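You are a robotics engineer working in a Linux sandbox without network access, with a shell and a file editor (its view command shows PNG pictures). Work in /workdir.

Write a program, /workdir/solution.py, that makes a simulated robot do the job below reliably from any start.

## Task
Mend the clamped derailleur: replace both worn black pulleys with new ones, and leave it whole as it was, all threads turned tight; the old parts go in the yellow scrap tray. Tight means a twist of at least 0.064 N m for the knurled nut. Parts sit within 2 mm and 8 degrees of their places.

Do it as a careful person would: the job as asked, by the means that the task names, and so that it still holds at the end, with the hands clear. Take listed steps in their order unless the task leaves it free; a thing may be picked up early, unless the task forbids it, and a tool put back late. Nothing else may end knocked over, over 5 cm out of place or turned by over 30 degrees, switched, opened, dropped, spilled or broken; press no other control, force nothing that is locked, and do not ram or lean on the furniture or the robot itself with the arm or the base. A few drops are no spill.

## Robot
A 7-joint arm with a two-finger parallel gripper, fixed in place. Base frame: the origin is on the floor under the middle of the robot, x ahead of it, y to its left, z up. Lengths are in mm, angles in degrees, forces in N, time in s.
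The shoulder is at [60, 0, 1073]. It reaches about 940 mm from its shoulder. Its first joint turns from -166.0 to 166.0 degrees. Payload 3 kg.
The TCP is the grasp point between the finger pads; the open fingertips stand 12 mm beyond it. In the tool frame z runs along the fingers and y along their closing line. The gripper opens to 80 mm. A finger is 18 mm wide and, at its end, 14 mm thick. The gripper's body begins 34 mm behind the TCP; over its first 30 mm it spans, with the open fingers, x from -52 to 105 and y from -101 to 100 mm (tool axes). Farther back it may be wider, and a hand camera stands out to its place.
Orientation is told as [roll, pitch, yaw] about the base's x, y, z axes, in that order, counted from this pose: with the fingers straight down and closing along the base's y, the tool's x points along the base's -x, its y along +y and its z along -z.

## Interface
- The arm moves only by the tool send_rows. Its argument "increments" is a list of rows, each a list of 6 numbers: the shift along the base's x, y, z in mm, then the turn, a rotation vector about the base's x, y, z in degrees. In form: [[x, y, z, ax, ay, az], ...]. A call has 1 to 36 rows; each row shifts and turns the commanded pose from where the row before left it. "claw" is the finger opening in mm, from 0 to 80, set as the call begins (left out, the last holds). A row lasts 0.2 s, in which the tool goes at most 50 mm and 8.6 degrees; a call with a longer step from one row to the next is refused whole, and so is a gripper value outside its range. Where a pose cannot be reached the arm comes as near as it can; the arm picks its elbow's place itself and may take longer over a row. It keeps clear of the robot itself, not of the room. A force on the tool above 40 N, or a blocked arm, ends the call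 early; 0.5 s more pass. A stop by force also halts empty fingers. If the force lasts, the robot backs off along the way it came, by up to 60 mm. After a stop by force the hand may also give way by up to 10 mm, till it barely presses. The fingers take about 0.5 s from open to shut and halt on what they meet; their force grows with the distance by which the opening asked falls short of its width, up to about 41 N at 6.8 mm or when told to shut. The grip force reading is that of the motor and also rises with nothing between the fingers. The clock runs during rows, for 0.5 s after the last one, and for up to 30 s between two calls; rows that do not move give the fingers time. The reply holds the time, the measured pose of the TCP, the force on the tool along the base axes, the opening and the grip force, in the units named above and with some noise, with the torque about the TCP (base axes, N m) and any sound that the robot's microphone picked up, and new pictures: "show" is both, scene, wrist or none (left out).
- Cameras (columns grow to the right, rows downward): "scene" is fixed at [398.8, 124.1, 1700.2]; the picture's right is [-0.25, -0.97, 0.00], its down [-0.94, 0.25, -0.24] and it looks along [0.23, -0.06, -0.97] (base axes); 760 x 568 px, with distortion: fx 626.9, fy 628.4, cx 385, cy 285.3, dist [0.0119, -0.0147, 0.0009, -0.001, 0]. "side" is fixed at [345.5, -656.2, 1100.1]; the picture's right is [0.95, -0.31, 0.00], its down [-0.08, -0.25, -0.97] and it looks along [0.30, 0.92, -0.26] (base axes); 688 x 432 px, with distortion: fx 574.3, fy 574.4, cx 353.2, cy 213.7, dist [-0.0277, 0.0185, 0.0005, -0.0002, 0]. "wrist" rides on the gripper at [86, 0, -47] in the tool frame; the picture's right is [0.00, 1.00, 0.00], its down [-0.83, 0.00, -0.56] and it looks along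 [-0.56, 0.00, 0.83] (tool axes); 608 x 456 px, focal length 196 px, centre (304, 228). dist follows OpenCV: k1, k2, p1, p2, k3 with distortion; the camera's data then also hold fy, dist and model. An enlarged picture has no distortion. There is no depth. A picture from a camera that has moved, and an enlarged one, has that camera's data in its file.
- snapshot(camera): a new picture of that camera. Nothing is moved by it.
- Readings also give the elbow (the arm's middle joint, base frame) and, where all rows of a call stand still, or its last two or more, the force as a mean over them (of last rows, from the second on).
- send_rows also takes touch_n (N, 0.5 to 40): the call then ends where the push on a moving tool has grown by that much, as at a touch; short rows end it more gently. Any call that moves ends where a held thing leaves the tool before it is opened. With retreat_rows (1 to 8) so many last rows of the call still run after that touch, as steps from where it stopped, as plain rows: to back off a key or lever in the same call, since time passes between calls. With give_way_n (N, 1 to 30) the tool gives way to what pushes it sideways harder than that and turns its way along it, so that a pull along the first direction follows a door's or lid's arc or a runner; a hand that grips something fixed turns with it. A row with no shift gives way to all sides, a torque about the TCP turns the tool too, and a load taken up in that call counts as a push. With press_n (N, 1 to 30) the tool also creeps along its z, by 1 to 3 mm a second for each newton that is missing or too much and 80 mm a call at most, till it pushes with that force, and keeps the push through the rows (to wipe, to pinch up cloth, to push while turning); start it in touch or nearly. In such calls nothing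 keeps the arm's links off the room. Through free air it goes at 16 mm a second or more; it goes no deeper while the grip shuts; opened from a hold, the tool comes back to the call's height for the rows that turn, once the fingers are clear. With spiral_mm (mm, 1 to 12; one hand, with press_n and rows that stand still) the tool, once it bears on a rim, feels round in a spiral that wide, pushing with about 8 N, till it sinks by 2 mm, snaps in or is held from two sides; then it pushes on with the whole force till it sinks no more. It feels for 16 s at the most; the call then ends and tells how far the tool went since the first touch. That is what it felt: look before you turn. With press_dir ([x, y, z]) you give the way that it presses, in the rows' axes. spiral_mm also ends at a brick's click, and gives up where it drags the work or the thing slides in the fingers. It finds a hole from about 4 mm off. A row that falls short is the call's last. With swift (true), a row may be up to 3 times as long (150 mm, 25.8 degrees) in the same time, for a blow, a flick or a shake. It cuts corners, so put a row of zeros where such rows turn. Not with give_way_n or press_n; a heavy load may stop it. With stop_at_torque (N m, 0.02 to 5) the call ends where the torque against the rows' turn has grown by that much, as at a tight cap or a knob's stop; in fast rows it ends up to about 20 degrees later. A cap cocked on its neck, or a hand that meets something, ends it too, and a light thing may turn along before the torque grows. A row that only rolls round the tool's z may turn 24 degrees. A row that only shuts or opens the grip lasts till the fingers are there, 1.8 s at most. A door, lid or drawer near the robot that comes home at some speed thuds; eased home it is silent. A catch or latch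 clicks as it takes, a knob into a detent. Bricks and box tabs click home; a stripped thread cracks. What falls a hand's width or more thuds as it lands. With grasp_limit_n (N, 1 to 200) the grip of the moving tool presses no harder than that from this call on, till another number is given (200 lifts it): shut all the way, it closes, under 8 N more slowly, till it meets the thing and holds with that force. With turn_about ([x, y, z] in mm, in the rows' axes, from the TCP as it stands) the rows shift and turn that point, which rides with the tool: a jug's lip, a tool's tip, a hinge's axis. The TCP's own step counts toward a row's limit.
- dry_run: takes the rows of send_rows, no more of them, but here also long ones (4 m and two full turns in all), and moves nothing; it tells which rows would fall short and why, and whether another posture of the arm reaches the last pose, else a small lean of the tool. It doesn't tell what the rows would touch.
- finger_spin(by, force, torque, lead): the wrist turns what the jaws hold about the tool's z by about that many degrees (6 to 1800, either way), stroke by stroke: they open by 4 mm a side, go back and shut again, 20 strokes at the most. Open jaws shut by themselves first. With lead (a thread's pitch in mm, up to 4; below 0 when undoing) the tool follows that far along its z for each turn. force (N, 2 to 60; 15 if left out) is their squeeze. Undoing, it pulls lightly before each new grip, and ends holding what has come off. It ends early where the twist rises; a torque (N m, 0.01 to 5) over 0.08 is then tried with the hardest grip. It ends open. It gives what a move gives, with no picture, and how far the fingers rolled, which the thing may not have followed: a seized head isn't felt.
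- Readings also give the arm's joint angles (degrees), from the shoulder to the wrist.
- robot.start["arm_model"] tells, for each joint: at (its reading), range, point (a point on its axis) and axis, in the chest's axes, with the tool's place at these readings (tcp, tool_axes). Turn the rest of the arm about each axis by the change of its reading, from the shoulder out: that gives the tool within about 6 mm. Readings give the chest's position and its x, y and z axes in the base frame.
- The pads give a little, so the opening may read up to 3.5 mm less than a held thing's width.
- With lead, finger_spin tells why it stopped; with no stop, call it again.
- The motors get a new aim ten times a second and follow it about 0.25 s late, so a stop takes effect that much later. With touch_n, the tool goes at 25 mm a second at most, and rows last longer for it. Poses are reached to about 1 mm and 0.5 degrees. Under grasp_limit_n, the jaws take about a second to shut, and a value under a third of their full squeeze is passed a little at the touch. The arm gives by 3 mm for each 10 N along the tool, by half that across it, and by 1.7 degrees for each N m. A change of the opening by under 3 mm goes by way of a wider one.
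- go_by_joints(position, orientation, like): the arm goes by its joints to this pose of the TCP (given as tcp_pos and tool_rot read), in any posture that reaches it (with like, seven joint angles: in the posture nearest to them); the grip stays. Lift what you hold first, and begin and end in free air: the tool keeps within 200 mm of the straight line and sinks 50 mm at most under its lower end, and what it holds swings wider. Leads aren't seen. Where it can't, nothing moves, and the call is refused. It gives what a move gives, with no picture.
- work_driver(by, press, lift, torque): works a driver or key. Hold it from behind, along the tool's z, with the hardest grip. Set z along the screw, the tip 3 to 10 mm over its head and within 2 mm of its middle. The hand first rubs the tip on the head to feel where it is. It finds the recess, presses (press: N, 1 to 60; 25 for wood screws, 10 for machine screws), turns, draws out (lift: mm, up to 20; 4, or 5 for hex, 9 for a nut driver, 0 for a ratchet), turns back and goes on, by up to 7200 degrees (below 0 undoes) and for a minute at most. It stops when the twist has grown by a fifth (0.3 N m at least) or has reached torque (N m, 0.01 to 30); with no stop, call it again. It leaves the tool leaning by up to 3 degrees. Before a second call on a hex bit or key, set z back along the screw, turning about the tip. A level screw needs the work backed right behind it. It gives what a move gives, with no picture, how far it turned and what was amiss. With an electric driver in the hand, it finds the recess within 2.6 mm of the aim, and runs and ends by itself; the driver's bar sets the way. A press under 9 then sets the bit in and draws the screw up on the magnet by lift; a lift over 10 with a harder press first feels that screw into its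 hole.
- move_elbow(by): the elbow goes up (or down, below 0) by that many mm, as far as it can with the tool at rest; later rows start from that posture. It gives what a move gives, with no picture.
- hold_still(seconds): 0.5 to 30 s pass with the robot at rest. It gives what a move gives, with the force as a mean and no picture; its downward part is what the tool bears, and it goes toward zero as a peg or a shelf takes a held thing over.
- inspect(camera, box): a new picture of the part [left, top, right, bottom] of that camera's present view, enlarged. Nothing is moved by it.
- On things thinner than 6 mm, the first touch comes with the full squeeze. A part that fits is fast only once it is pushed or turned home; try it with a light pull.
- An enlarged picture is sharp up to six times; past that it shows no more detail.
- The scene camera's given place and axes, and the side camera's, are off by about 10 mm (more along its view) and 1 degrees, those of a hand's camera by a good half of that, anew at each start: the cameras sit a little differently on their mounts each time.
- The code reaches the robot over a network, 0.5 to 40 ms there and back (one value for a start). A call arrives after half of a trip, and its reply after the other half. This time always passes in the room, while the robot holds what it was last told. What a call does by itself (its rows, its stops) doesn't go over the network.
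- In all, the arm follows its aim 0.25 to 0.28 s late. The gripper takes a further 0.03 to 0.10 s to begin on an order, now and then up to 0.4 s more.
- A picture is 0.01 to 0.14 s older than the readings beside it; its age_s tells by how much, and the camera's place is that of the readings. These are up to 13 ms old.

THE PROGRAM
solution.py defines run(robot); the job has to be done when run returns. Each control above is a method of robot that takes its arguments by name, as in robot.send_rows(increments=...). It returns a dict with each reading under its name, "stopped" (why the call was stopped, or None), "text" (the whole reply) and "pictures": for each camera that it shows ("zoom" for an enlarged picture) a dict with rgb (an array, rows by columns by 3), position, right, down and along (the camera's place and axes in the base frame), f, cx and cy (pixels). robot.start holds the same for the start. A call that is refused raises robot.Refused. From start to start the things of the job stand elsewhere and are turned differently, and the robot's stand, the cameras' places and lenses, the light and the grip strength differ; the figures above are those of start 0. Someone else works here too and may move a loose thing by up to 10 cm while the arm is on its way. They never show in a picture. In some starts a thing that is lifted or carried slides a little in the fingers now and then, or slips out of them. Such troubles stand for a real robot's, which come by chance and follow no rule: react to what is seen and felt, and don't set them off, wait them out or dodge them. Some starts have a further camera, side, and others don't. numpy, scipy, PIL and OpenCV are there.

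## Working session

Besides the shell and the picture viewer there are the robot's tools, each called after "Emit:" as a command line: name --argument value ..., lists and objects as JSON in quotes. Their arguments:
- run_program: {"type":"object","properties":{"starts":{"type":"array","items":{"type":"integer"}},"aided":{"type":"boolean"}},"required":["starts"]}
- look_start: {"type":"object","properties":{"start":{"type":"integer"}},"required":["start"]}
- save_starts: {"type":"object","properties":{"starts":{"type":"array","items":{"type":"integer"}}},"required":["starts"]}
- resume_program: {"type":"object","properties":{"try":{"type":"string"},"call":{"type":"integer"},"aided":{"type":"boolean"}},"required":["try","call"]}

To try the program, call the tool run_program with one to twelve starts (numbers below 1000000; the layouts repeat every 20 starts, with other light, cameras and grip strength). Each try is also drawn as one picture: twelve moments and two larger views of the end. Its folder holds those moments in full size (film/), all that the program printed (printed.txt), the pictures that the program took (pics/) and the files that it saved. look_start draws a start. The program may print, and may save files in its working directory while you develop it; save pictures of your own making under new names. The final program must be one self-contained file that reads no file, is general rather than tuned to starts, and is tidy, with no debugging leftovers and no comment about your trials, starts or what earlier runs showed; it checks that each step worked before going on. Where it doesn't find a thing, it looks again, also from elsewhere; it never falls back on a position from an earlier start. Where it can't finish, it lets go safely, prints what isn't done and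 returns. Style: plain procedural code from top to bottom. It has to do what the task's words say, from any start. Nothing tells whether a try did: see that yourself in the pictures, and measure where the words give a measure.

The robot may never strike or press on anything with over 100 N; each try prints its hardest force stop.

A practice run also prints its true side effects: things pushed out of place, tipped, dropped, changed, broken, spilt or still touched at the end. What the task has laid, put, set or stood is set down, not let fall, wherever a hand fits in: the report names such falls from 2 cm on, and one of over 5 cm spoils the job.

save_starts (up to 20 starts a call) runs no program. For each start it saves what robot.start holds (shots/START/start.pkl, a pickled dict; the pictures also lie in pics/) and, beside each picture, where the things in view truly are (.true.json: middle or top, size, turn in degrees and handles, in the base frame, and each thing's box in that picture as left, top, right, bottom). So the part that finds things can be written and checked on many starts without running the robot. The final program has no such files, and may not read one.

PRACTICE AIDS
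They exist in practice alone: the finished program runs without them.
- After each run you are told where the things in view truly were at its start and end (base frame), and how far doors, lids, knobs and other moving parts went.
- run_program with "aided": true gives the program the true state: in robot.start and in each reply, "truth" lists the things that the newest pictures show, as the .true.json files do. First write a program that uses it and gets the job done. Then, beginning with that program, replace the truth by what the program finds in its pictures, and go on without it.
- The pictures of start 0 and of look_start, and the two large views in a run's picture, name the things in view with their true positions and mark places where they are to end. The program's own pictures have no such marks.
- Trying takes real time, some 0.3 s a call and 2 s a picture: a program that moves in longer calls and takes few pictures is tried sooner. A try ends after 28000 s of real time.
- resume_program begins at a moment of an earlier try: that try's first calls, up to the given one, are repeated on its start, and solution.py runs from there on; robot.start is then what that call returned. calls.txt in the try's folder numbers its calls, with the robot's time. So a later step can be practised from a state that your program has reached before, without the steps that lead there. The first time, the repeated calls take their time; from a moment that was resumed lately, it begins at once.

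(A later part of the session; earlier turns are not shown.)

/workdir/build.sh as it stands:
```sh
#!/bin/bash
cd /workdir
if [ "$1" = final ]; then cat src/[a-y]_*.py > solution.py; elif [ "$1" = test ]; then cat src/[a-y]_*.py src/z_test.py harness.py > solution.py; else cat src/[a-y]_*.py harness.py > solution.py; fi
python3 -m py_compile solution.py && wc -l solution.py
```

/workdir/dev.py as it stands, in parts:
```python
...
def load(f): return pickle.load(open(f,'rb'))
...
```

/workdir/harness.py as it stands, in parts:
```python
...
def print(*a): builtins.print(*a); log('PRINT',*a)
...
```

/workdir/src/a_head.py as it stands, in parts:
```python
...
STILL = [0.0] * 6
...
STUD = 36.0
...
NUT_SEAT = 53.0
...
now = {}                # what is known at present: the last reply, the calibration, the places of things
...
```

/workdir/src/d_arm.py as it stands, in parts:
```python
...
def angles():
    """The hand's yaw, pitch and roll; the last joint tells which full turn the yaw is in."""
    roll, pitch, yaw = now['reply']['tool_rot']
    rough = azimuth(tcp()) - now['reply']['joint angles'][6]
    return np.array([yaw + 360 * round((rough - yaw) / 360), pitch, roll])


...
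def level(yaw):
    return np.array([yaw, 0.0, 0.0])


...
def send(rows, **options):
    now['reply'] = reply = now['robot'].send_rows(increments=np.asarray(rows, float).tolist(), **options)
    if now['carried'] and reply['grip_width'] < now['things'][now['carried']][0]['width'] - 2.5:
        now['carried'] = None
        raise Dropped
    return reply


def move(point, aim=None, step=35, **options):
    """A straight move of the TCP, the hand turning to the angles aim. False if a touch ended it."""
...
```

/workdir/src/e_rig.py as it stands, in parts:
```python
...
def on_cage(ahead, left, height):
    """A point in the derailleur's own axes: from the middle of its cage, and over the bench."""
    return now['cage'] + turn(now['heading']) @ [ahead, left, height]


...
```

```bash
cd /workdir && grep -n "screw_on" runs/012_start0/log.txt | head -1; awk '/sits plate/{f=1} f' runs/012_start0/log.txt | cut -c1-210 | head -110
```

```text
608:#417 screw_on/slip_on/move 560.3 667.7 128.1 824.5 r 1.1 1.2 90.0 F -0.3 -0.1 0.4 Mz 0.04 w 13.9 g 40.6
    sits plate True [0.31, 0.35, 0.0] 0.05
#395 hover/travel/move 538.4 515.8 87.9 833.2 r 0.0 -0.2 -0.2 F -0.7 -0.1 0.9 Mz 0.0 w 19.5 g 0.0
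#396 find/look_closely/look 539.1 517.0 88.0 833.3 r 0.0 0.0 -0.2 F -0.09 -0.01 -0.06 Mz 0.0 w 19.5 g 0.0
#397 find/look_closely/look PIC
    scan knurled nut [517.58, 91.07, 740.2] 14 [(0.67, [517.0, 91.0]), (0.25, [512.0, 91.0])]
    scan knurled nut [517.58, 91.07, 740.2] 14 [(0.32, [516.0, 91.0]), (0.23, [515.0, 94.0])]
    fit knurled nut 1 [517.33, 91.19, 740.25] yaw 2.4 slant 0.82 score 0.54 TRUE [517.0, 91.0, 745.0] yaw -125.0 tilt 0
    fit knurled nut 1 [515.37, 91.59, 740.32] yaw 8.56 slant 4.47 score 0.27 TRUE [517.0, 91.0, 745.0] yaw -125.0 tilt 0
    best_aim [2.4, 0.0, -0.0]
#398 bring/pick/open_to 540.8 517.0 88.0 833.3 r 0.0 0.0 -0.2 F 0.06 0.21 -0.03 Mz 0.0 w 27.4 g 0.2
#399 pick/travel/move 541.7 516.8 92.0 832.1 r 0.0 0.0 2.4 F -0.3 1.1 -0.7 Mz 0.01 w 27.4 g 0.0
#400 pick/travel/move 542.6 517.6 91.4 791.1 r 0.0 0.0 2.3 F -1.2 -0.9 0.0 Mz 0.0 w 27.4 g 0.0
#401 bring/pick/look 543.4 517.5 90.8 790.9 r 0.0 0.0 2.3 F 0.23 0.07 -0.06 Mz 0.0 w 27.4 g 0.1
#402 bring/pick/look PIC
    fit knurled nut 2 [517.6, 91.21, 739.84] yaw 2.43 slant 0.7 score 0.56 TRUE [517.0, 91.0, 745.0] yaw -125.0 tilt 0
    fit knurled nut 1 [517.54, 91.21, 739.88] yaw 2.38 slant 0.65 score 0.59 TRUE [517.0, 91.0, 745.0] yaw -125.0 tilt 0
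#403 bring/pick/move 544.6 518.1 91.6 771.0 r 0.0 0.0 2.3 F -0.9 0.0 0.7 Mz -0.01 w 27.4 g 0.1
#404 pick/settle/move 545.4 518.0 91.5 771.2 r 0.0 0.0 2.9 F -0.6 -0.2 -0.7 Mz 0.01 w 27.4 g 0.2
#405 bring/pick/move 546.9 517.2 91.1 752.9 r 0.0 0.0 2.3 F 0.2 -0.8 0.7 Mz 0.0 w 27.4 g 0.1
#406 pick/settle/move 547.6 517.9 92.0 753.1 r 0.0 0.0 2.3 F 0.1 0.0 0.4 Mz 0.02 w 27.4 g 0.0
#407 pick/settle/move 548.4 517.8 90.7 752.8 r 0.0 0.0 2.3 F 0.1 0.4 -0.2 Mz 0.0 w 27.4 g 0.0
#408 pick/settle/move 549.1 518.1 91.8 752.8 r 0.0 0.0 2.3 F 0.3 -0.5 -0.5 Mz -0.01 w 27.4 g 0.0
#409 pick/settle/move 549.9 516.9 91.2 754.3 r 0.0 0.0 2.3 F 0.3 -0.3 -0.1 Mz -0.01 w 27.4 g 0.2
#410 bring/pick 550.8 516.9 91.2 754.2 r 0.0 0.0 2.3 F 0.12 0.06 -0.28 Mz 0.01 w 13.9 g 40.9
#411 bring/pick/move 552.7 517.3 91.2 776.7 r 0.0 -0.1 2.8 F 0.7 0.2 -0.4 Mz 0.01 w 13.9 g 41.3
#412 travel/rise/move 554.1 517.4 92.0 833.3 r 0.0 -0.1 2.3 F -0.6 0.4 -0.3 Mz 0.02 w 13.9 g 41.2
#413 slip_on/travel/move 557.0 668.2 129.1 833.0 r -0.2 -0.2 89.5 F 1.2 -0.1 -0.2 Mz -0.01 w 13.9 g 40.6
#414 slip_on/travel/move 557.7 667.1 130.5 830.1 r 0.1 0.4 90.4 F -0.6 0.6 0.3 Mz -0.01 w 13.9 g 41.1
#415 slip_on/measure_grip/look 558.4 667.2 130.7 830.2 r 0.1 0.4 90.4 F 0.21 -0.45 -0.2 Mz -0.02 w 13.9 g 41.4
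#416 slip_on/measure_grip/look PIC
    fit knurled nut 1 [667.13, 131.58, 815.93] yaw 89.55 slant 0.95 score 0.41 TRUE [667.0, 131.0, 821.0] yaw -37.0 tilt 0
    scan knurled nut [667.17, 131.3, 815.84] 14 [(0.47, [667.0, 132.0]), (0.27, [654.0, 117.0])]
    scan knurled nut [667.17, 131.3, 811.84] 14 [(0.39, [667.0, 139.0]), (0.24, [677.0, 127.0])]
    fit knurled nut 1 [667.12, 134.43, 814.42] yaw -6.55 slant 1.07 score 0.43 TRUE [667.0, 131.0, 821.0] yaw -37.0 tilt 0
    fit knurled nut 1 [667.15, 134.51, 814.38] yaw -6.65 slant 1.16 score 0.43 TRUE [667.0, 131.0, 821.0] yaw -37.0 tilt 0
    fit knurled nut 1 [657.62, 115.73, 822.1] yaw -2.16 slant 30.36 score 0.21 TRUE [667.0, 131.0, 821.0] yaw -37.0 tilt 0
    measure_grip [3.92, -0.0, -15.79] [1.34, -0.74, -97.06]
#417 screw_on/slip_on/move 560.3 667.7 128.1 824.5 r 1.1 1.2 90.0 F -0.3 -0.1 0.4 Mz 0.04 w 13.9 g 40.6
#418 slip_on/settle/move 561.0 668.8 127.0 823.3 r 1.1 1.2 90.0 F 0.0 0.2 -0.2 Mz 0.01 w 13.9 g 40.7
#419 slip_on/settle/move 561.8 668.6 127.5 824.6 r 0.5 1.3 90.0 F -1.0 -0.2 0.1 Mz 0.01 w 13.9 g 40.8
#420 slip_on/settle/move 562.5 667.6 127.5 823.2 r 1.1 1.2 90.0 F 0.1 -0.2 -0.2 Mz 0.01 w 13.9 g 41.1
#421 slip_on/settle/move 563.3 668.3 128.7 823.3 r 1.0 1.2 90.0 F -0.5 0.2 -0.5 Mz 0.0 w 13.9 g 40.8
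#422 screw_on/slip_on/move 565.2 668.6 128.5 815.0 r 1.0 1.2 90.0 F 0.0 -0.4 0.3 Mz 0.02 w 13.9 g 41.5 stopped in row 6: touch
#423 bring/screw_on 566.1 668.5 127.7 815.1 r 0.7 0.9 45.1 F 0.7 -1.1 3.5 Mz -0.02 w 13.9 g 41.1
#424 bring/screw_on/open_to 567.4 668.4 127.9 813.8 r 0.7 1.0 44.8 F 0.13 0.09 0.36 Mz 0.03 w 20.9 g 0.0
#425 bring/screw_on/move 570.1 667.6 131.4 815.2 r 0.0 0.2 135.5 F 0.0 -0.6 -0.3 Mz 0.01 w 20.9 g 0.1
#426 bring/screw_on/strokes 572.0 668.1 131.5 814.5 r 0.2 -0.1 45.0 F -0.3 -0.1 -0.2 Mz 0.03 w 0.0 g 31.7
#427 bring/screw_on/open_to 573.0 668.1 131.0 813.3 r 0.0 0.1 45.1 F 0.02 -0.21 -0.35 Mz -0.01 w 20.9 g 0.1
#428 screw_on/rise/move 573.9 668.0 130.8 839.0 r 0.0 0.1 45.1 F 0.1 0.4 -0.2 Mz 0.0 w 20.9 g 0.1
#429 hover/travel/move 574.8 668.1 131.0 831.9 r 0.0 0.1 45.1 F 0.9 0.1 0.6 Mz 0.03 w 20.9 g 0.1
#430 find/look_closely/look 575.5 668.1 131.0 831.9 r 0.0 0.1 45.1 F 0.36 0.17 0.01 Mz -0.05 w 20.9 g 0.0
#431 find/look_closely/look PIC
    scan knurled nut [667.91, 131.23, 793.1] 14 [(0.16, [661.0, 124.0]), (0.16, [665.0, 126.0])]
    scan knurled nut [667.91, 131.23, 793.1] 14 [(0.27, [655.0, 128.0]), (0.25, [657.0, 139.0])]
#432 travel/rise/move 578.0 667.7 131.6 929.1 r -0.1 0.0 44.6 F 1.1 0.2 -0.3 Mz -0.05 w 20.9 g 0.1
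#433 hover/travel/move 578.8 668.8 131.5 931.4 r -0.1 0.0 45.1 F 0.5 0.7 0.1 Mz -0.01 w 20.9 g 0.1
#434 sits/find/look 579.6 668.6 131.5 931.0 r -0.1 0.0 45.1 F 0.3 0.14 -0.13 Mz -0.01 w 20.9 g 0.1
#435 sits/find/look PIC
    scan knurled nut [667.91, 131.23, 742.1] 120 [(0.65, [754.0, 74.0]), (0.47, [755.0, 77.0])]
    scan knurled nut [667.91, 131.23, 756.1] 120 [(0.69, [744.0, 74.0]), (0.46, [639.0, 45.0])]
    scan knurled nut [667.91, 131.23, 790.1] 120 [(0.65, [722.0, 72.0]), (0.49, [635.0, 203.0])]
    scan knurled nut [667.91, 131.23, 742.1] 120 [(0.47, [744.0, 93.0]), (0.46, [740.0, 92.0])]
    scan knurled nut [667.91, 131.23, 756.1] 120 [(0.53, [735.0, 92.0]), (0.44, [732.0, 90.0])]
    scan knurled nut [667.91, 131.23, 790.1] 120 [(0.42, [715.0, 88.0]), (0.38, [712.0, 87.0])]
    fit knurled nut 1 [727.79, 91.59, 767.57] yaw 122.93 slant 9.36 score 0.6 TRUE [724.0, 92.0, 780.0] yaw -145.0 tilt 91
#436 hover/travel/move 583.8 728.6 91.5 832.0 r 0.4 -0.2 45.0 F -0.2 0.0 0.2 Mz -0.07 w 20.9 g 0.2
#437 find/look_closely/look 584.6 728.0 91.7 832.1 r 0.2 -0.2 45.0 F -0.24 0.51 -0.07 Mz -0.01 w 20.9 g 0.1
#438 find/look_closely/look PIC
    scan knurled nut [727.79, 91.59, 767.57] 20 [(0.44, [736.0, 74.0]), (0.27, [726.0, 92.0])]
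    scan knurled nut [727.79, 91.59, 767.57] 20 [(0.57, [728.0, 96.0]), (0.49, [725.0, 94.0])]
    fit knurled nut 1 [725.18, 93.65, 772.42] yaw 122.94 slant 2.24 score 0.61 TRUE [724.0, 92.0, 780.0] yaw -145.0 tilt 91
    fit knurled nut 1 [725.12, 93.61, 772.47] yaw 122.95 slant 2.25 score 0.61 TRUE [724.0, 92.0, 780.0] yaw -145.0 tilt 91
    sits left nut False [57.27, -37.58, -20.68] 2.24
#439 hover/travel/move 586.5 724.5 93.7 832.6 r 0.0 0.1 45.0 F -0.1 0.9 -0.5 Mz -0.05 w 20.9 g 0.0
#440 find/look_closely/look 587.2 724.5 93.6 832.4 r 0.0 0.1 45.0 F -0.08 -0.35 0.01 Mz -0.01 w 20.9 g 0.0
#441 find/look_closely/look PIC
    scan knurled nut [725.18, 93.65, 772.42] 14 [(0.26, [718.0, 90.0]), (0.23, [728.0, 99.0])]
    scan knurled nut [725.18, 93.65, 772.42] 14 [(0.63, [725.0, 93.0]), (0.55, [723.0, 91.0])]
    fit knurled nut 1 [725.23, 93.85, 771.99] yaw 123.75 slant 2.98 score 0.59 TRUE [724.0, 92.0, 780.0] yaw -145.0 tilt 91
    fit knurled nut 1 [725.22, 93.94, 771.91] yaw 124.04 slant 3.2 score 0.59 TRUE [724.0, 92.0, 780.0] yaw -145.0 tilt 91
    best_aim [123.75, -12.0, 0.0]
#442 bring/pick/open_to 589.3 724.4 93.6 832.4 r 0.0 0.1 45.0 F -0.19 -0.24 0.21 Mz 0.05 w 24.3 g 0.1
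#443 pick/travel/move 592.3 726.4 92.5 831.9 r -0.2 -12.1 123.9 F -0.8 0.6 -0.3 Mz 0.02 w 24.3 g 0.1
#444 pick/travel/move 593.1 725.6 94.1 823.4 r 0.2 -11.8 123.7 F 0.1 -0.1 -0.7 Mz 0.02 w 24.3 g 0.1
#445 bring/pick/look 593.8 725.3 94.0 823.6 r 0.2 -11.8 123.7 F -0.01 0.17 -0.09 Mz 0.04 w 24.3 g 0.0
#446 bring/pick/look PIC
    fit knurled nut 2 [724.24, 92.47, 772.61] yaw 123.97 slant 2.36 score 0.5 TRUE [724.0, 92.0, 780.0] yaw -145.0 tilt 91
    fit knurled nut 1 [724.27, 92.47, 772.63] yaw 124.04 slant 2.42 score 0.45 TRUE [724.0, 92.0, 780.0] yaw -145.0 tilt 91
#447 bring/pick/move 595.2 723.8 92.7 805.7 r -0.2 -12.1 123.8 F -0.3 -0.3 -1.1 Mz 0.0 w 24.3 g 0.0
#448 bring/pick/move 596.7 723.7 93.1 787.8 r 0.2 -11.8 124.2 F 0.7 -0.7 -0.4 Mz -0.01 w 24.3 g 0.0
#449 pick/settle/move 597.5 723.6 93.2 787.5 r 0.1 -12.5 123.7 F 0.1 0.8 0.5 Mz 0.0 w 24.3 g 0.0
#450 pick/settle/move 598.2 724.0 93.3 787.5 r 0.1 -11.7 124.3 F -3.0 2.5 2.1 Mz -0.08 w 23.9 g 0.5
#451 pick/settle/move 598.9 724.2 93.1 787.6 r -0.2 -12.2 123.8 F -3.2 4.0 1.6 Mz -0.07 w 23.9 g 0.8
#452 pick/settle/move 599.7 724.2 93.1 787.6 r -0.2 -12.2 123.8 F -3.4 3.7 1.4 Mz -0.04 w 23.9 g 0.5
#453 bring/pick 600.6 724.1 93.1 787.5 r 0.3 -12.1 123.8 F -3.91 3.98 1.44 Mz -0.01 w 22.3 g 41.2
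#454 bring/pick/open_to 602.3 724.0 93.1 787.5 r 0.2 -12.1 123.8 F -0.41 0.42 -0.09 Mz 0.01 w 23.9 g 0.0
#455 bring/pick/move 603.2 725.6 89.9 823.6 r -0.1 -11.8 123.8 F 0.3 -0.3 -0.2 Mz 0.01 w 23.9 g 0.2
#456 travel/rise/move 604.0 725.8 89.5 833.2 r -0.1 -11.8 124.4 F 0.6 -0.6 -0.2 Mz 0.0 w 23.9 g 0.0
#457 hover/travel/move 605.3 724.0 93.6 833.1 r -0.3 -0.2 123.9 F 0.3 1.3 -0.3 Mz -0.01 w 23.9 g 0.0
#458 find/look_closely/look 606.0 723.9 93.4 833.1 r -0.2 -0.2 123.9 F -0.11 0.04 0.15 Mz 0.04 w 23.9 g 0.2
#459 find/look_closely/look PIC
    scan knurled nut [724.24, 92.47, 772.61] 14 [(0.37, [729.0, 87.0]), (0.33, [723.0, 94.0])]
    scan knurled nut [724.24, 92.47, 772.61] 14 [(0.53, [725.0, 93.0]), (0.43, [718.0, 101.0])]
    fit knurled nut 1 [728.49, 87.31, 778.65] yaw 124.05 slant 4.6 score 0.48 TRUE [724.0, 92.0, 780.0] yaw -145.0 tilt 91
    fit knurled nut 1 [725.94, 90.96, 765.72] yaw -5.54 slant 8.63 score 0.46 TRUE [724.0, 92.0, 780.0] yaw -145.0 tilt 91
    best_aim [124.05, -12.0, 0.0]
#460 bring/pick/open_to 608.2 723.9 93.4 833.1 r -0.2 -0.2 123.9 F 0.09 -0.09 0.11 Mz -0.01 w 28.1 g 0.0
#461 pick/travel/move 609.4 728.7 86.9 831.7 r 0.3 -11.9 124.0 F 0.5 0.0 0.5 Mz 0.0 w 28.1 g 0.0
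#462 pick/travel/move 610.1 727.7 87.5 829.4 r -0.1 -12.2 124.1 F -0.5 0.1 -0.1 Mz 0.02 w 28.1 g 0.1
#463 bring/pick/look 610.9 727.7 87.5 829.6 r -0.1 -12.2 124.1 F -0.17 -0.35 -0.22 Mz 0.03 w 28.1 g 0.0
```

View /workdir/runs/012_start0/film.png

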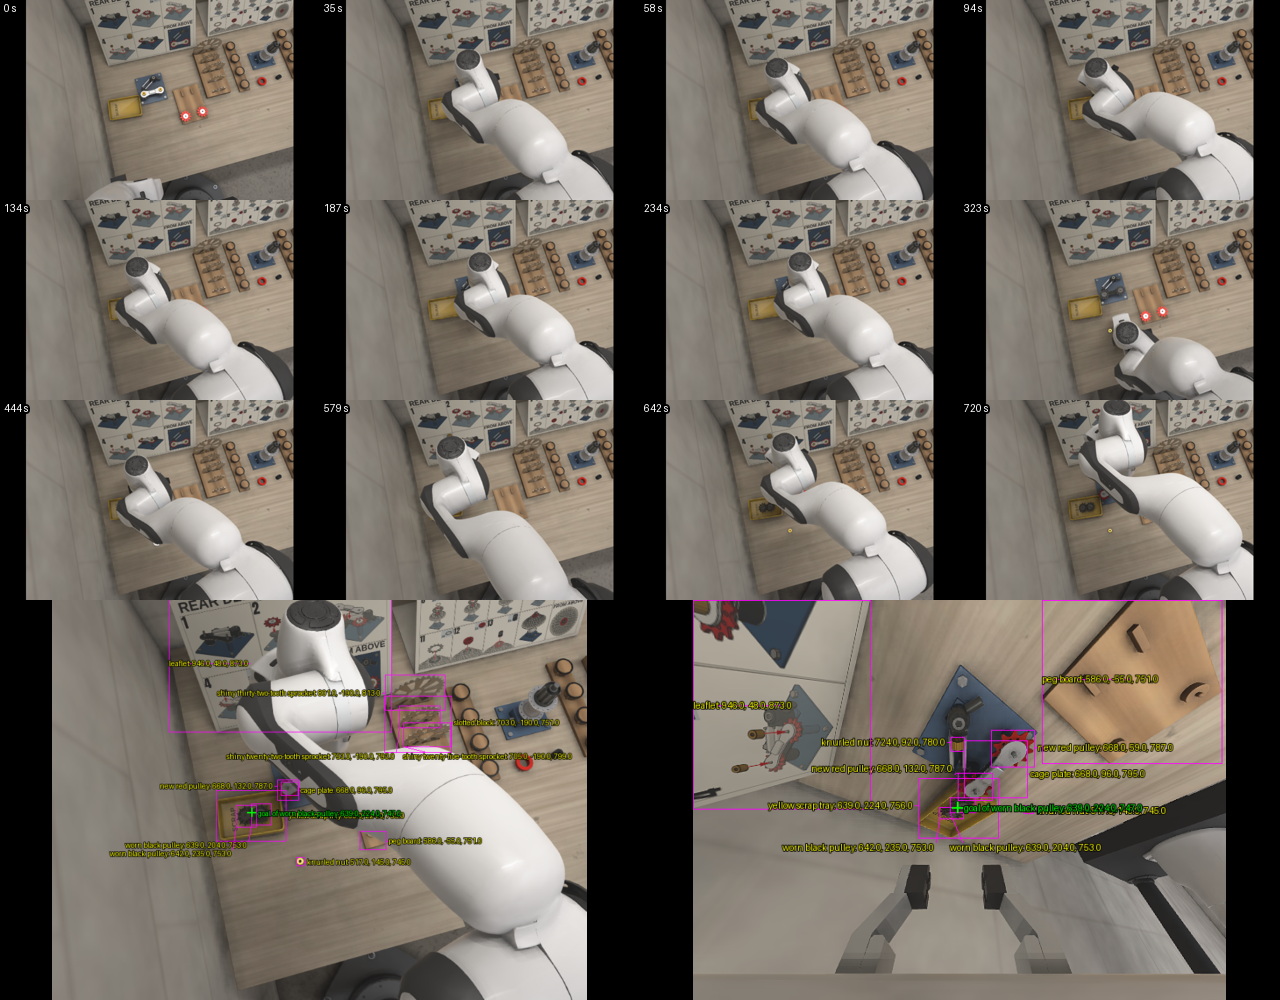

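```bash
cd /workdir && grep -n -B14 -A14 "PRINT The" runs/012_start1/log.txt | cut -c1-190; awk '/sits plate/{f=1} f' runs/012_start1/log.txt | grep -E "screw_on|twist|measure_grip |sits " | cut -c1-150 | awk 'NR<16 || /twist/ || NR%4==0' | head -60
```

```text
173-#83 unscrew/strokes 125.7 617.8 231.3 810.2 r -0.4 0.6 135.4 F 1.2 -2.4 -0.3 Mz 0.03 w 13.8 g 48.3
174-#84 unscrew/strokes 127.7 617.6 231.7 810.0 r 0.0 0.3 44.3 F 0.2 -0.2 -0.9 Mz 0.0 w 20.7 g 0.0
175-#85 unscrew/strokes 129.4 617.5 231.5 810.4 r -0.2 0.4 134.9 F 0.5 0.5 -0.2 Mz -0.01 w 13.8 g 48.0
176-#86 unscrew/strokes 131.3 617.4 231.4 811.3 r -0.1 0.1 44.9 F 1.3 0.5 0.0 Mz 0.04 w 20.8 g 0.1
177-#87 unscrew/strokes 133.0 617.8 231.2 811.5 r -0.4 0.4 135.4 F 2.7 -3.5 -0.1 Mz 0.0 w 13.9 g 48.2
178-#88 unscrew/strokes 135.2 618.0 231.1 809.8 r -0.3 0.1 44.4 F -0.7 0.3 -0.1 Mz 0.02 w 20.8 g 0.1
179-#89 unscrew/strokes 136.9 618.1 231.3 810.0 r -0.2 0.4 135.0 F 0.1 -0.4 0.1 Mz -0.02 w 13.6 g 48.2
180-#90 unscrew/strokes 138.8 617.6 230.8 810.7 r 0.0 0.1 44.5 F 0.4 -0.9 0.3 Mz 0.01 w 21.0 g 0.2
181-#91 unscrew/strokes 140.9 617.7 231.3 811.2 r -0.1 0.2 135.1 F 1.65 -0.14 -7.5 Mz 0.02 w 13.7 g 47.6
182-#92 unscrew/strokes 143.4 617.3 232.3 810.9 r -0.3 0.2 45.2 F -0.6 0.6 -0.6 Mz 0.02 w 20.5 g 0.0
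183-#93 unscrew/strokes 145.5 617.6 231.5 814.6 r -0.2 0.3 135.3 F -0.02 -0.29 0.19 Mz 0.01 w 13.7 g 48.4
184-    free_spot [466.84, 192.04, 740.07]
185-#94 travel/rise/move 147.2 617.6 231.6 831.6 r 0.1 -0.2 135.2 F -0.7 0.7 0.6 Mz -0.02 w 13.7 g 48.2
186-#95 set_down/travel/move 149.2 466.9 191.9 832.3 r -0.5 0.2 90.1 F -0.7 -0.1 0.3 Mz 0.0 w 0.0 g 36.9
187:PRINT The knurled nut slipped out of the fingers; looking for it.
188-#96 bring/open_to 150.1 467.3 192.1 832.3 r -0.1 0.4 90.2 F 0.0 -0.05 0.25 Mz -0.01 w 28.0 g 0.1
189-#97 hover/travel/move 151.1 467.4 192.1 832.4 r 0.1 -0.1 90.2 F 0.2 -0.1 -0.3 Mz 0.01 w 28.0 g 0.0
190-#98 find/look_closely/look 151.8 467.4 192.0 832.3 r 0.1 0.0 90.2 F 0.0 -0.09 -0.08 Mz 0.02 w 28.0 g 0.1
191-#99 find/look_closely/look PIC
192-    scan knurled nut [466.9, 191.9, 740.07] 14 [(0.04, [460.0, 178.0]), (0.04, [460.0, 185.0])]
193-    scan knurled nut [466.9, 191.9, 740.07] 14 [(0.13, [479.0, 199.0]), (0.13, [480.0, 202.0])]
194-#100 travel/rise/move 154.2 466.6 191.9 930.5 r 0.0 -0.2 90.2 F -0.5 -0.3 0.5 Mz 0.0 w 28.0 g 0.1
195-#101 hover/travel/move 155.1 466.7 192.0 929.4 r 0.0 -0.1 90.2 F 0.3 -0.8 -0.5 Mz 0.0 w 28.0 g 0.1
196-#102 pick/find/look 155.8 466.7 192.0 929.6 r 0.0 -0.1 90.2 F -0.2 -0.04 -0.25 Mz -0.02 w 28.0 g 0.0
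197-#103 pick/find/look PIC
198-    scan knurled nut [466.9, 191.9, 742.07] 120 [(0.78, [494.0, 201.0]), (0.39, [493.0, 197.0])]
199-    scan knurled nut [466.9, 191.9, 756.07] 120 [(0.75, [493.0, 195.0]), (0.39, [583.0, 141.0])]
200-    scan knurled nut [466.9, 191.9, 790.07] 120 [(0.64, [488.0, 180.0]), (0.34, [565.0, 216.0])]
201-    scan knurled nut [466.9, 191.9, 742.07] 120 [(0.33, [586.0, 246.0]), (0.33, [542.0, 115.0])]
    sits plate True [-0.34, -0.24, 0.1] 0.86
    measure_grip [3.04, -0.05, -14.33] [1.27, 0.18, -87.57]
#425 screw_on/slip_on/move 550.8 617.3 228.8 823.1 r 0.1 0.0 90.2 F -0.3 0.1 0.1 Mz 0.0 w 14.1 g 47.5
#429 screw_on/slip_on/move 554.8 617.4 228.5 814.1 r 0.2 0.0 90.2 F -0.6 -0.3 0.5 Mz -0.01 w 14.1 g 47.7 stopped in row 6: touch
#430 bring/screw_on/slip_on 560.3 617.9 229.7 811.1 r 0.1 0.0 90.2 F -0.59 0.15 5.6 Mz -0.02 w 14.1 g 48.2 the tool went since the first touch: [0.0, 
#431 bring/screw_on 561.2 616.9 230.1 811.1 r 0.3 0.0 45.1 F -5.9 0.7 3.4 Mz 0.01 w 14.1 g 48.4
#432 bring/screw_on/open_to 562.6 616.9 230.1 811.2 r 0.3 0.0 45.0 F -0.01 0.15 -0.13 Mz 0.0 w 21.0 g 0.1
#433 bring/screw_on/move 565.3 619.4 231.0 809.7 r -0.3 -0.2 135.4 F 0.5 0.7 -0.4 Mz -0.01 w 21.0 g 0.1
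#434 bring/screw_on/strokes 567.0 617.0 230.4 809.4 r 0.0 0.1 45.5 F -6.7 -3.7 4.6 Mz -0.01 w 14.0 g 48.0
#435 bring/screw_on/strokes 569.4 618.1 231.3 809.5 r -0.1 0.3 135.6 F 0.1 -0.4 0.9 Mz 0.0 w 20.9 g 0.0
#436 bring/screw_on/strokes 571.1 618.0 231.0 809.4 r -0.2 0.0 44.8 F 0.0 0.5 2.4 Mz 0.02 w 14.2 g 47.6
#437 bring/screw_on/strokes 573.0 618.2 232.2 810.9 r -0.2 0.3 135.9 F 0.1 0.7 0.2 Mz 0.0 w 20.8 g 0.0
#438 bring/screw_on/strokes 574.8 617.9 231.0 810.4 r 0.1 0.2 45.2 F -1.5 -0.2 2.4 Mz -0.03 w 13.9 g 47.8
#439 bring/screw_on/strokes 576.7 618.4 230.6 809.8 r 0.0 0.0 135.8 F 0.0 -0.5 -0.7 Mz -0.05 w 20.9 g 0.2
#440 bring/screw_on/strokes 578.4 617.2 230.6 809.6 r -0.2 -0.1 45.2 F -0.5 -0.1 2.8 Mz 0.0 w 13.6 g 47.4
#441 bring/screw_on/strokes 580.3 617.3 231.5 809.6 r -0.3 0.0 136.1 F -0.6 0.3 -0.2 Mz -0.01 w 20.9 g 0.0
#445 bring/screw_on/strokes 588.0 617.9 232.1 809.8 r -0.2 0.0 135.8 F 0.3 0.6 0.0 Mz 0.02 w 21.1 g 0.0
#449 bring/screw_on/strokes 595.5 617.7 231.9 809.8 r -0.3 0.0 135.7 F -0.3 0.3 0.1 Mz -0.01 w 20.7 g 0.1
#453 bring/screw_on/strokes 603.2 617.3 231.1 808.7 r -0.2 0.2 136.0 F 0.3 0.2 0.4 Mz 0.01 w 20.9 g 0.0
#457 bring/screw_on/strokes 611.0 618.0 230.8 807.9 r -0.3 0.0 135.7 F -0.2 0.0 -0.7 Mz -0.02 w 20.8 g 0.1
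#461 bring/screw_on/strokes 618.7 618.3 230.9 808.3 r -0.4 0.0 136.0 F 0.7 -0.3 1.1 Mz -0.01 w 21.2 g 0.1
#465 bring/screw_on/strokes 626.2 617.5 231.3 807.6 r -0.1 -0.1 136.2 F 0.3 -0.2 -0.3 Mz -0.02 w 20.8 g 0.0
#469 bring/screw_on/strokes 633.5 617.0 230.8 807.0 r -0.2 0.0 135.8 F -0.3 0.4 0.4 Mz 0.01 w 20.9 g 0.1
#473 bring/screw_on/strokes 641.2 618.2 231.5 807.5 r -0.2 0.0 136.0 F -1.2 0.7 -0.1 Mz -0.02 w 20.8 g 0.1
#477 bring/screw_on/strokes 648.6 618.0 231.3 806.4 r -0.2 0.1 135.7 F 0.1 0.3 -0.1 Mz -0.01 w 20.5 g 0.1
#481 bring/screw_on/strokes 656.0 618.0 231.5 807.3 r -0.2 0.3 136.0 F -0.6 0.3 0.3 Mz 0.0 w 21.0 g 0.0
#485 bring/screw_on/strokes 663.9 617.6 232.0 807.1 r -0.1 0.2 135.8 F -0.4 1.2 0.2 Mz 0.0 w 20.9 g 0.0
#487 bring/screw_on/twist 666.4 617.3 230.5 806.3 r -0.1 0.1 45.0 F 2.21 -2.44 -0.06 Mz -0.03 w 13.9 g 48.1
#488 bring/screw_on/twist 667.1 617.3 230.5 806.3 r -0.1 0.1 45.0 F 1.7 -2.26 0.05 Mz -0.06 w 13.9 g 47.8
#489 bring/screw_on/twist 667.9 617.3 230.5 806.3 r -0.1 0.1 45.0 F 2.11 -2.16 0.02 Mz -0.06 w 13.9 g 48.4
#490 bring/screw_on/twist 668.6 617.3 230.5 806.3 r -0.1 0.1 45.0 F 2.21 -2.25 -0.06 Mz -0.06 w 13.9 g 47.8
    twist -0.05
#492 bring/screw_on/strokes 672.2 617.2 230.5 806.7 r -0.3 0.0 45.5 F 3.0 -1.4 0.5 Mz 0.01 w 14.0 g 48.5
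#496 bring/screw_on/strokes 679.6 617.2 230.2 806.9 r -0.1 0.0 44.9 F 2.4 -2.7 0.2 Mz 0.09 w 14.1 g 47.8
#497 bring/screw_on/twist 680.3 617.2 230.3 806.9 r -0.1 0.0 44.8 F 2.28 -1.4 0.0 Mz 0.03 w 14.1 g 47.8
#498 bring/screw_on/twist 681.1 617.2 230.3 806.9 r -0.1 0.0 44.8 F 1.73 -1.66 -0.3 Mz 0.02 w 14.1 g 48.3
#499 bring/screw_on/twist 681.8 617.2 230.3 806.9 r -0.1 0.0 44.8 F 1.9 -1.82 -0.03 Mz 0.02 w 14.1 g 47.8
#500 bring/screw_on/twist 682.5 617.2 230.3 806.9 r -0.1 0.0 44.8 F 2.08 -1.63 -0.04 Mz 0.01 w 14.1 g 47.6
    twist 0.02
#503 bring/screw_on/twist 686.9 616.7 230.1 806.8 r -0.2 0.0 45.2 F 1.21 -1.92 0.09 Mz 0.03 w 14.1 g 48.1
#504 bring/screw_on/twist 687.6 616.7 230.1 806.8 r -0.2 0.0 45.2 F 1.06 -2.05 -0.35 Mz -0.02 w 14.1 g 47.9
#505 bring/screw_on/twist 688.3 616.7 230.1 806.8 r -0.2 0.0 45.2 F 1.17 -2.39 0.02 Mz 0.04 w 14.1 g 47.7
#506 bring/screw_on/twist 689.1 616.7 230.1 806.8 r -0.2 0.0 45.2 F 1.55 -2.37 0.21 Mz -0.01 w 14.1 g 48.5
    twist 0.01
#510 bring/screw_on/strokes 696.4 617.5 231.0 806.7 r -0.1 0.0 45.3 F 0.5 -0.4 0.3 Mz -0.01 w 14.1 g 48.2
#514 bring/screw_on/strokes 704.0 617.7 230.9 806.8 r 0.0 0.0 45.2 F -1.7 -0.1 0.5 Mz 0.0 w 13.9 g 47.8
#517 bring/screw_on/twist 708.1 617.7 231.0 806.7 r -0.1 0.0 45.2 F 0.28 -0.22 0.18 Mz -0.04 w 13.8 g 48.1
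#518 bring/screw_on/twist 708.9 617.7 231.0 806.7 r -0.1 0.0 45.2 F -0.14 -0.41 -0.16 Mz -0.02 w 13.8 g 47.4
#519 bring/screw_on/twist 709.6 617.7 231.0 806.7 r -0.1 0.0 45.2 F -0.21 -0.03 0.11 Mz -0.05 w 13.8 g 47.9
#520 bring/screw_on/twist 710.3 617.7 231.0 806.7 r -0.1 0.0 45.2 F -0.28 -0.09 0.0 Mz -0.04 w 13.8 g 48.2
    twist -0.04
#521 bring/screw_on/strokes 712.2 617.6 232.5 806.9 r -0.2 0.2 136.0 F -0.2 1.3 -0.4 Mz -0.01 w 20.8 g 0.1
#525 bring/screw_on/strokes 719.5 617.9 230.0 806.8 r -0.1 0.2 135.8 F 0.9 0.6 0.2 Mz 0.02 w 21.1 g 0.1
#529 bring/screw_on/open_to 726.0 616.7 231.8 806.7 r -0.1 0.2 45.3 F 0.36 -0.34 -0.34 Mz 0.0 w 20.8 g 0.0
#536 screw_on/sits/look PIC
```

```bash
cd /workdir && for s in 1 12; do echo start $s; grep -E "screw_on/strokes|twist |measure_grip \[" runs/012_start$s/log.txt | awk '/screw_on\/strokes/ && $(NF-2)<15 {printf "%s z%s F%s,%s,%s Mz %s | ", $1,$6,$12,$13,$14,$16; n++; if(n%4==0) print ""} /^    twist/ {printf "[%s] ", $2} /measure_grip/ && !/#/ {print ""; print}' | tail -n 32; echo; done; sed -n 1,60p runs/012_start1/calls.txt | tail -5 | cut -c1-200; ls runs/012_start1 | head
```

```text
start 1

    measure_grip [0.9, 0.04, -13.37] [-0.08, -0.33, 27.93]

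    measure_grip [0.94, -0.18, -13.27] [1.19, 0.05, -134.44]

    measure_grip [0.07, -0.17, -14.18] [-0.11, -0.17, 0.02]

    measure_grip [0.24, -0.07, -10.08] [-0.25, 0.01, -64.79]

    measure_grip [0.13, -0.25, -9.25] [-0.45, -0.59, -64.91]

    measure_grip [-0.28, 0.25, -9.36] [0.57, 0.41, -41.0]

    measure_grip [-0.52, -0.09, -9.91] [-0.4, 0.01, 57.27]

    measure_grip [0.71, -0.18, -14.34] [-0.17, 0.26, 0.11]

    measure_grip [3.04, -0.05, -14.33] [1.27, 0.18, -87.57]
#434 z809.4 F-6.7,-3.7,4.6 Mz -0.01 | #436 z809.4 F0.0,0.5,2.4 Mz 0.02 | #438 z810.4 F-1.5,-0.2,2.4 Mz -0.03 | #440 z809.6 F-0.5,-0.1,2.8 Mz 0.0 | 
#442 z809.3 F3.2,0.9,-0.1 Mz -0.01 | #444 z809.5 F-0.4,1.3,0.9 Mz -0.01 | #446 z809.8 F-0.1,0.1,2.3 Mz 0.02 | #448 z808.3 F-0.6,0.7,-0.6 Mz 0.01 | 
#450 z809.5 F2.6,0.7,1.6 Mz 0.02 | #452 z808.3 F4.2,3.3,-0.5 Mz -0.04 | #454 z808.3 F3.2,3.6,0.2 Mz -0.04 | #456 z808.2 F-0.7,2.6,0.5 Mz -0.03 | 
#458 z807.7 F-0.3,0.1,0.0 Mz 0.0 | #460 z807.8 F4.2,1.3,0.5 Mz -0.01 | #462 z807.9 F-0.1,0.4,0.5 Mz -0.03 | #464 z807.7 F2.6,1.0,2.1 Mz -0.02 | 
#466 z806.4 F2.9,1.6,-0.3 Mz -0.02 | #468 z806.3 F3.1,1.7,0.1 Mz -0.01 | #470 z806.9 F4.1,1.4,0.1 Mz 0.0 | #472 z806.7 F-0.8,0.8,0.3 Mz -0.03 | 
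#474 z807.1 F0.4,0.7,0.8 Mz 0.0 | #476 z806.4 F2.7,2.8,-0.1 Mz 0.01 | #478 z806.1 F0.3,-1.3,-0.1 Mz -0.03 | #480 z806.5 F2.0,-1.9,0.7 Mz 0.04 | 
#482 z807.2 F2.0,-2.3,0.2 Mz 0.04 | #484 z807.2 F1.5,-1.2,1.1 Mz -0.02 | #486 z806.3 F3.7,-2.2,-0.4 Mz 0.06 | [-0.05] #492 z806.7 F3.0,-1.4,0.5 Mz 0.01 | 
#494 z806.8 F0.9,-1.5,2.2 Mz 0.02 | #496 z806.9 F2.4,-2.7,0.2 Mz 0.09 | [0.02] #502 z806.8 F2.1,-2.6,-0.2 Mz 0.07 | [0.01] #508 z806.7 F-0.9,0.8,1.6 Mz 0.01 | 
#510 z806.7 F0.5,-0.4,0.3 Mz -0.01 | #512 z807.0 F0.3,1.0,-1.0 Mz -0.06 | #514 z806.8 F-1.7,-0.1,0.5 Mz 0.0 | #516 z806.7 F0.3,-0.1,1.2 Mz 0.09 | 
[-0.04] #522 z805.8 F1.7,0.2,0.8 Mz -0.05 | #524 z806.7 F-3.5,-1.5,1.4 Mz 0.04 | #526 z806.4 F2.7,-0.2,0.0 Mz 0.04 | #528 z806.4 F1.2,-1.7,0.4 Mz -0.02 | 

start 12
    measure_grip [1.07, -0.03, -14.24] [0.22, -0.05, -0.06]

    measure_grip [-0.29, -0.17, -8.93] [-0.28, -0.75, -64.78]

    measure_grip [-1.31, 0.08, -8.76] [0.47, -0.24, -64.92]

    measure_grip [-1.34, -0.08, -8.73] [0.43, -0.17, -64.9]

    measure_grip [0.22, -0.08, -8.68] [-0.4, -0.65, -24.82]

    measure_grip [-0.01, -0.01, -8.47] [-0.15, 0.5, 122.84]

    measure_grip [-0.06, 0.13, -15.7] [0.07, -0.12, 0.02]

    measure_grip [-0.34, -0.06, -13.29] [-0.9, 0.44, -10.55]
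#438 z812.5 F2.2,2.5,1.0 Mz -0.02 | #440 z810.6 F-2.6,-3.0,2.1 Mz 0.0 | #442 z810.6 F0.0,-1.0,2.3 Mz 0.02 | #444 z809.6 F-1.3,0.0,1.6 Mz 0.01 | 
#446 z809.9 F-0.2,-1.3,1.7 Mz 0.04 | #448 z809.7 F5.9,2.6,0.0 Mz -0.02 | #450 z808.8 F-0.8,-0.5,2.3 Mz -0.03 | #452 z808.3 F-0.3,0.3,0.1 Mz 0.07 | 
[-0.02] #458 z809.0 F-3.0,0.7,0.6 Mz 0.05 | [0.01] #464 z808.2 F-0.3,0.5,0.3 Mz 0.01 | #466 z808.7 F-1.9,-0.6,2.1 Mz -0.02 | #468 z807.6 F1.1,2.5,-0.1 Mz -0.01 | 
#470 z807.8 F0.3,-0.3,0.2 Mz -0.02 | #472 z807.3 F-1.5,0.5,1.7 Mz -0.03 | #474 z807.4 F-2.4,-1.3,-0.5 Mz -0.02 | #476 z807.5 F-0.8,1.5,0.2 Mz 0.02 | 
#478 z806.7 F2.0,2.5,-0.1 Mz -0.01 | #480 z806.7 F-5.2,-1.0,0.3 Mz 0.0 | #482 z807.4 F-5.5,-1.0,3.1 Mz 0.05 | [-0.01] #488 z806.8 F-3.2,-1.1,0.2 Mz -0.06 | 
#490 z806.2 F-1.8,1.6,-0.4 Mz 0.0 | #492 z807.2 F-2.0,0.6,-0.2 Mz 0.02 | #494 z808.2 F-2.4,-2.2,2.5 Mz -0.01 | #496 z806.7 F-0.4,-1.2,0.8 Mz 0.06 | 
[0.0] #502 z806.8 F0.4,0.3,1.8 Mz 0.02 | #504 z805.5 F1.0,-0.4,0.4 Mz 0.04 | #506 z806.7 F0.2,-0.2,-0.2 Mz 0.12 | [0.04] #512 z807.1 F-0.7,-0.4,3.2 Mz 0.11 | 
[0.06] #518 z806.6 F-1.5,0.6,0.4 Mz 0.05 | [0.03] #524 z807.3 F-1.8,1.5,-0.5 Mz 0.05 | [0.06] #530 z806.8 F-1.6,2.1,0.3 Mz 0.07 | [0.06] #536 z805.9 F-0.9,-0.2,-0.7 Mz 0.11 | 
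[0.03] #542 z807.4 F0.2,0.9,0.3 Mz 0.21 | [0.08] 
    measure_grip [0.62, 0.11, -13.52] [0.16, -0.17, -10.54]
#589 z810.7 F-5.5,-0.9,3.3 Mz 0.02 | #591 z810.3 F2.3,2.3,1.9 Mz -0.03 | #593 z810.2 F-1.8,0.4,2.5 Mz -0.02 | 
#595 z809.8 F-2.7,1.4,2.2 Mz 0.01 | #597 z809.3 F-1.4,1.6,-0.3 Mz -0.01 | #599 z809.7 F-3.7,-1.9,2.5 Mz -0.02 | #601 z809.3 F-2.3,1.4,0.3 Mz -0.03 | 
#603 z808.6 F0.2,-0.3,0.2 Mz -0.01 | #605 z808.6 F0.6,-0.9,0.4 Mz -0.03 | #607 z809.8 F1.9,2.1,0.4 Mz 0.0 | #609 z808.0 F-6.2,-3.8,1.4 Mz 0.01 | 
#611 z808.7 F2.1,-1.1,0.0 Mz -0.03 | #613 z807.5 F-2.6,-1.2,2.0 Mz 0.0 | #615 z808.3 F0.9,1.1,-0.4 Mz 0.0 | #617 z807.4 F-0.3,0.2,-0.3 Mz 0.04 | 
#619 z808.2 F0.9,1.5,0.0 Mz 0.0 | #621 z806.8 F-2.4,-2.1,1.6 Mz 0.0 | #623 z807.7 F3.9,0.8,-1.5 Mz 0.03 | #625 z807.1 F1.0,1.0,0.1 Mz -0.01 | 
#627 z806.5 F1.3,2.4,-0.3 Mz 0.0 | #629 z808.1 F-1.6,0.0,1.3 Mz -0.01 | #631 z806.5 F-3.0,-1.7,0.1 Mz -0.01 | #633 z807.2 F1.9,-1.9,-0.3 Mz 0.0 | 
#635 z806.7 F-0.7,-0.5,0.9 Mz 0.23 | [0.12] 
56 76.7 s send_rows
57 78.5 s send_rows
58 80.2 s send_rows
59 81.9 s send_rows
60 83.8 s send_rows
calls.txt
film
film.png
log.txt
pics
printed.txt
solution.py
state.pkl
v0001.pkl
v0004.pkl
```

```bash
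cd /workdir && grep -l finger_spin runs/*/calls.txt; for f in $(grep -l finger_spin runs/*/calls.txt); do d=$(dirname $f); grep -h -i -E "spin|rolled" $d/printed.txt $d/log.txt 2>/dev/null | cut -c1-420 | head -8; done; cat src/z_test.py
```

```text
runs/003_start0/calls.txt
runs/008_start0/calls.txt
spin 34.2 [671.0, 130.3, 811.0] [-0.3, 0.5, -157.1] F [-2.0, 0.3, 2.2] M [-0.09, 0.04, 0.0] w 24.2 g 0.2 | the force on the tool passed its limit at 40 N (the readings are from after the stop); the commanded pose is now the measured one | ['stops so far: 1, the hardest at 40 N', 'stopped: the force on the tool passed its limit at 40 N (the readings are from after the stop); the commanded pose is now the measured one'
fingers rolled: -114.0
strokes: 3 dict_keys(['stopped', 'text', 'clock', 'tcp_pos', 'tool_rot', 'ft_force', 'moment', 'grip_width', 'grip_force', 'joint angles', 'elbow', 'chest position', 'chest axes', 'stops so far', 'fingers rolled', 'strokes', 'truth', 'pictures'])
spin 66.4 [667.4, 130.9, 812.5] [-0.2, 0.7, -156.3] F [-0.2, 0.0, 0.1] M [-0.01, -0.02, 0.0] w 22.9 g 0.1 | None | ['mean force: [-0.04, -0.27, -0.13]', 'stops so far: 1, the hardest at 40 N', 'fingers rolled: -360.0', 'strokes: 3']
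spin 96.5 [667.4, 131.3, 815.9] [0.0, 1.0, -156.3] F [0.5, -0.3, -0.7] M [0.01, 0.01, 0.0] w 0.1 g 10.6 | the grip shut on nothing | ['stops so far: 1, the hardest at 40 N', 'fingers rolled: -360.0', 'strokes: 3', 'stopped: the grip shut on nothing']
spin 581.6 668.0 59.8 812.0 r 0.2 -0.1 140.2 F -0.2 -0.12 -0.04 M 0.0 0.03 -0.02 w 23.7 g 0.0 j7 -117.7 fingers rolled: -720.0 strokes: 9
spin 630.2 667.4 59.5 812.3 r 0.7 -0.2 141.5 F -0.09 0.02 -0.08 M 0.0 0.0 -0.01 w 24.3 g 0.1 j7 -118.3 fingers rolled: -720.0 strokes: 6
spin 679.2 668.2 59.9 812.5 r 0.5 -0.8 142.4 F -0.04 -0.22 -0.19 M -0.02 -0.01 0.01 w 23.6 g 0.0 j7 -119.8 fingers rolled: -720.0 strokes: 6
spin 727.1 668.3 59.6 812.3 r 1.5 -0.7 143.6 F 0.07 -0.26 -0.01 M 0.01 -0.02 -0.01 w 23.6 g 0.1 j7 -120.4 fingers rolled: -720.0 strokes: 5
def run(robot):
    now.update(robot=robot, reply=robot.start, held=None, mount=np.zeros(6))
    now['aim'] = angles()
    position, axes = hand()
    picture = robot.start['pictures']['wrist']
    now['camera'] = dict(picture, position=(picture['position'] - position) @ axes,
                         **{name: picture[name] @ axes for name in ('right', 'down', 'along')})
    find_derailleur()
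    calibrate()
    move(on_cage(-90,0,270),level(now['heading']),claw=0)
    look(on_cage(0,0,0),1000)
    for yaw in (45,90,135):
        p=on_cage(0,STUD,NUT_SEAT+13.6)
        move(p+UP*35,level(now['heading']+yaw),claw=21); look(on_cage(0,STUD,58),18)
        move(p,step=10,touch_n=5); settle(p); send([STILL],claw=0); look(on_cage(0,STUD,58),18); send([STILL],claw=21); rise(35)
```

```bash
cd /workdir && cat > src/z_test.py <<'EOF'
def stroke(left, start, by, thr, per=23.5, feed=-0.3, height=NUT_SEAT + 14):
    send([STILL], claw=21)
    move(on_cage(0, left, height), level(now['heading'] + start))
    send([STILL], claw=0)
    n = int(abs(by) / per) + 1
    r = send([[0, 0, feed / n, 0, 0, by / n]] * n, **({'stop_at_torque': thr} if thr else {}))
    print('by', by, 'thr', thr, 'per', per, 'turned', round(angles()[0] - now['heading'] - start, 1), 'Mz', r['moment'][2], 'stop' if r['stopped'] else '-')
    return r


def run(robot):
    now.update(pickle.load(open('/workdir/runs/012_start1/state.pkl', 'rb')))
    now.update(robot=robot, reply=robot.start, carried=None)
    now['aim'] = angles()
    for thr in (0.3, 0.25, 0.2, 0.16, 0.16, 0.13, 0.13, 0.13, 0.11, 0.11):
        r = stroke(STUD, 135, -90, thr)
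    print(r['text'])
    for thr in (0.25, 0.2, 0.16, 0.13, 0.11):
        stroke(STUD, 135, -40, thr, per=2)
    print('undo')
    for thr in (0.11, 0.11, 0.11):
        stroke(STUD, 45, 30, thr, per=2, feed=0)
    for k in range(10):
        stroke(STUD, 45, 90, 0.11, feed=0.2)
    print('on again')
    for k in range(18):
        stroke(STUD, 135, -90, 0.12)
EOF
./build.sh test
```

```text
1163 solution.py
```

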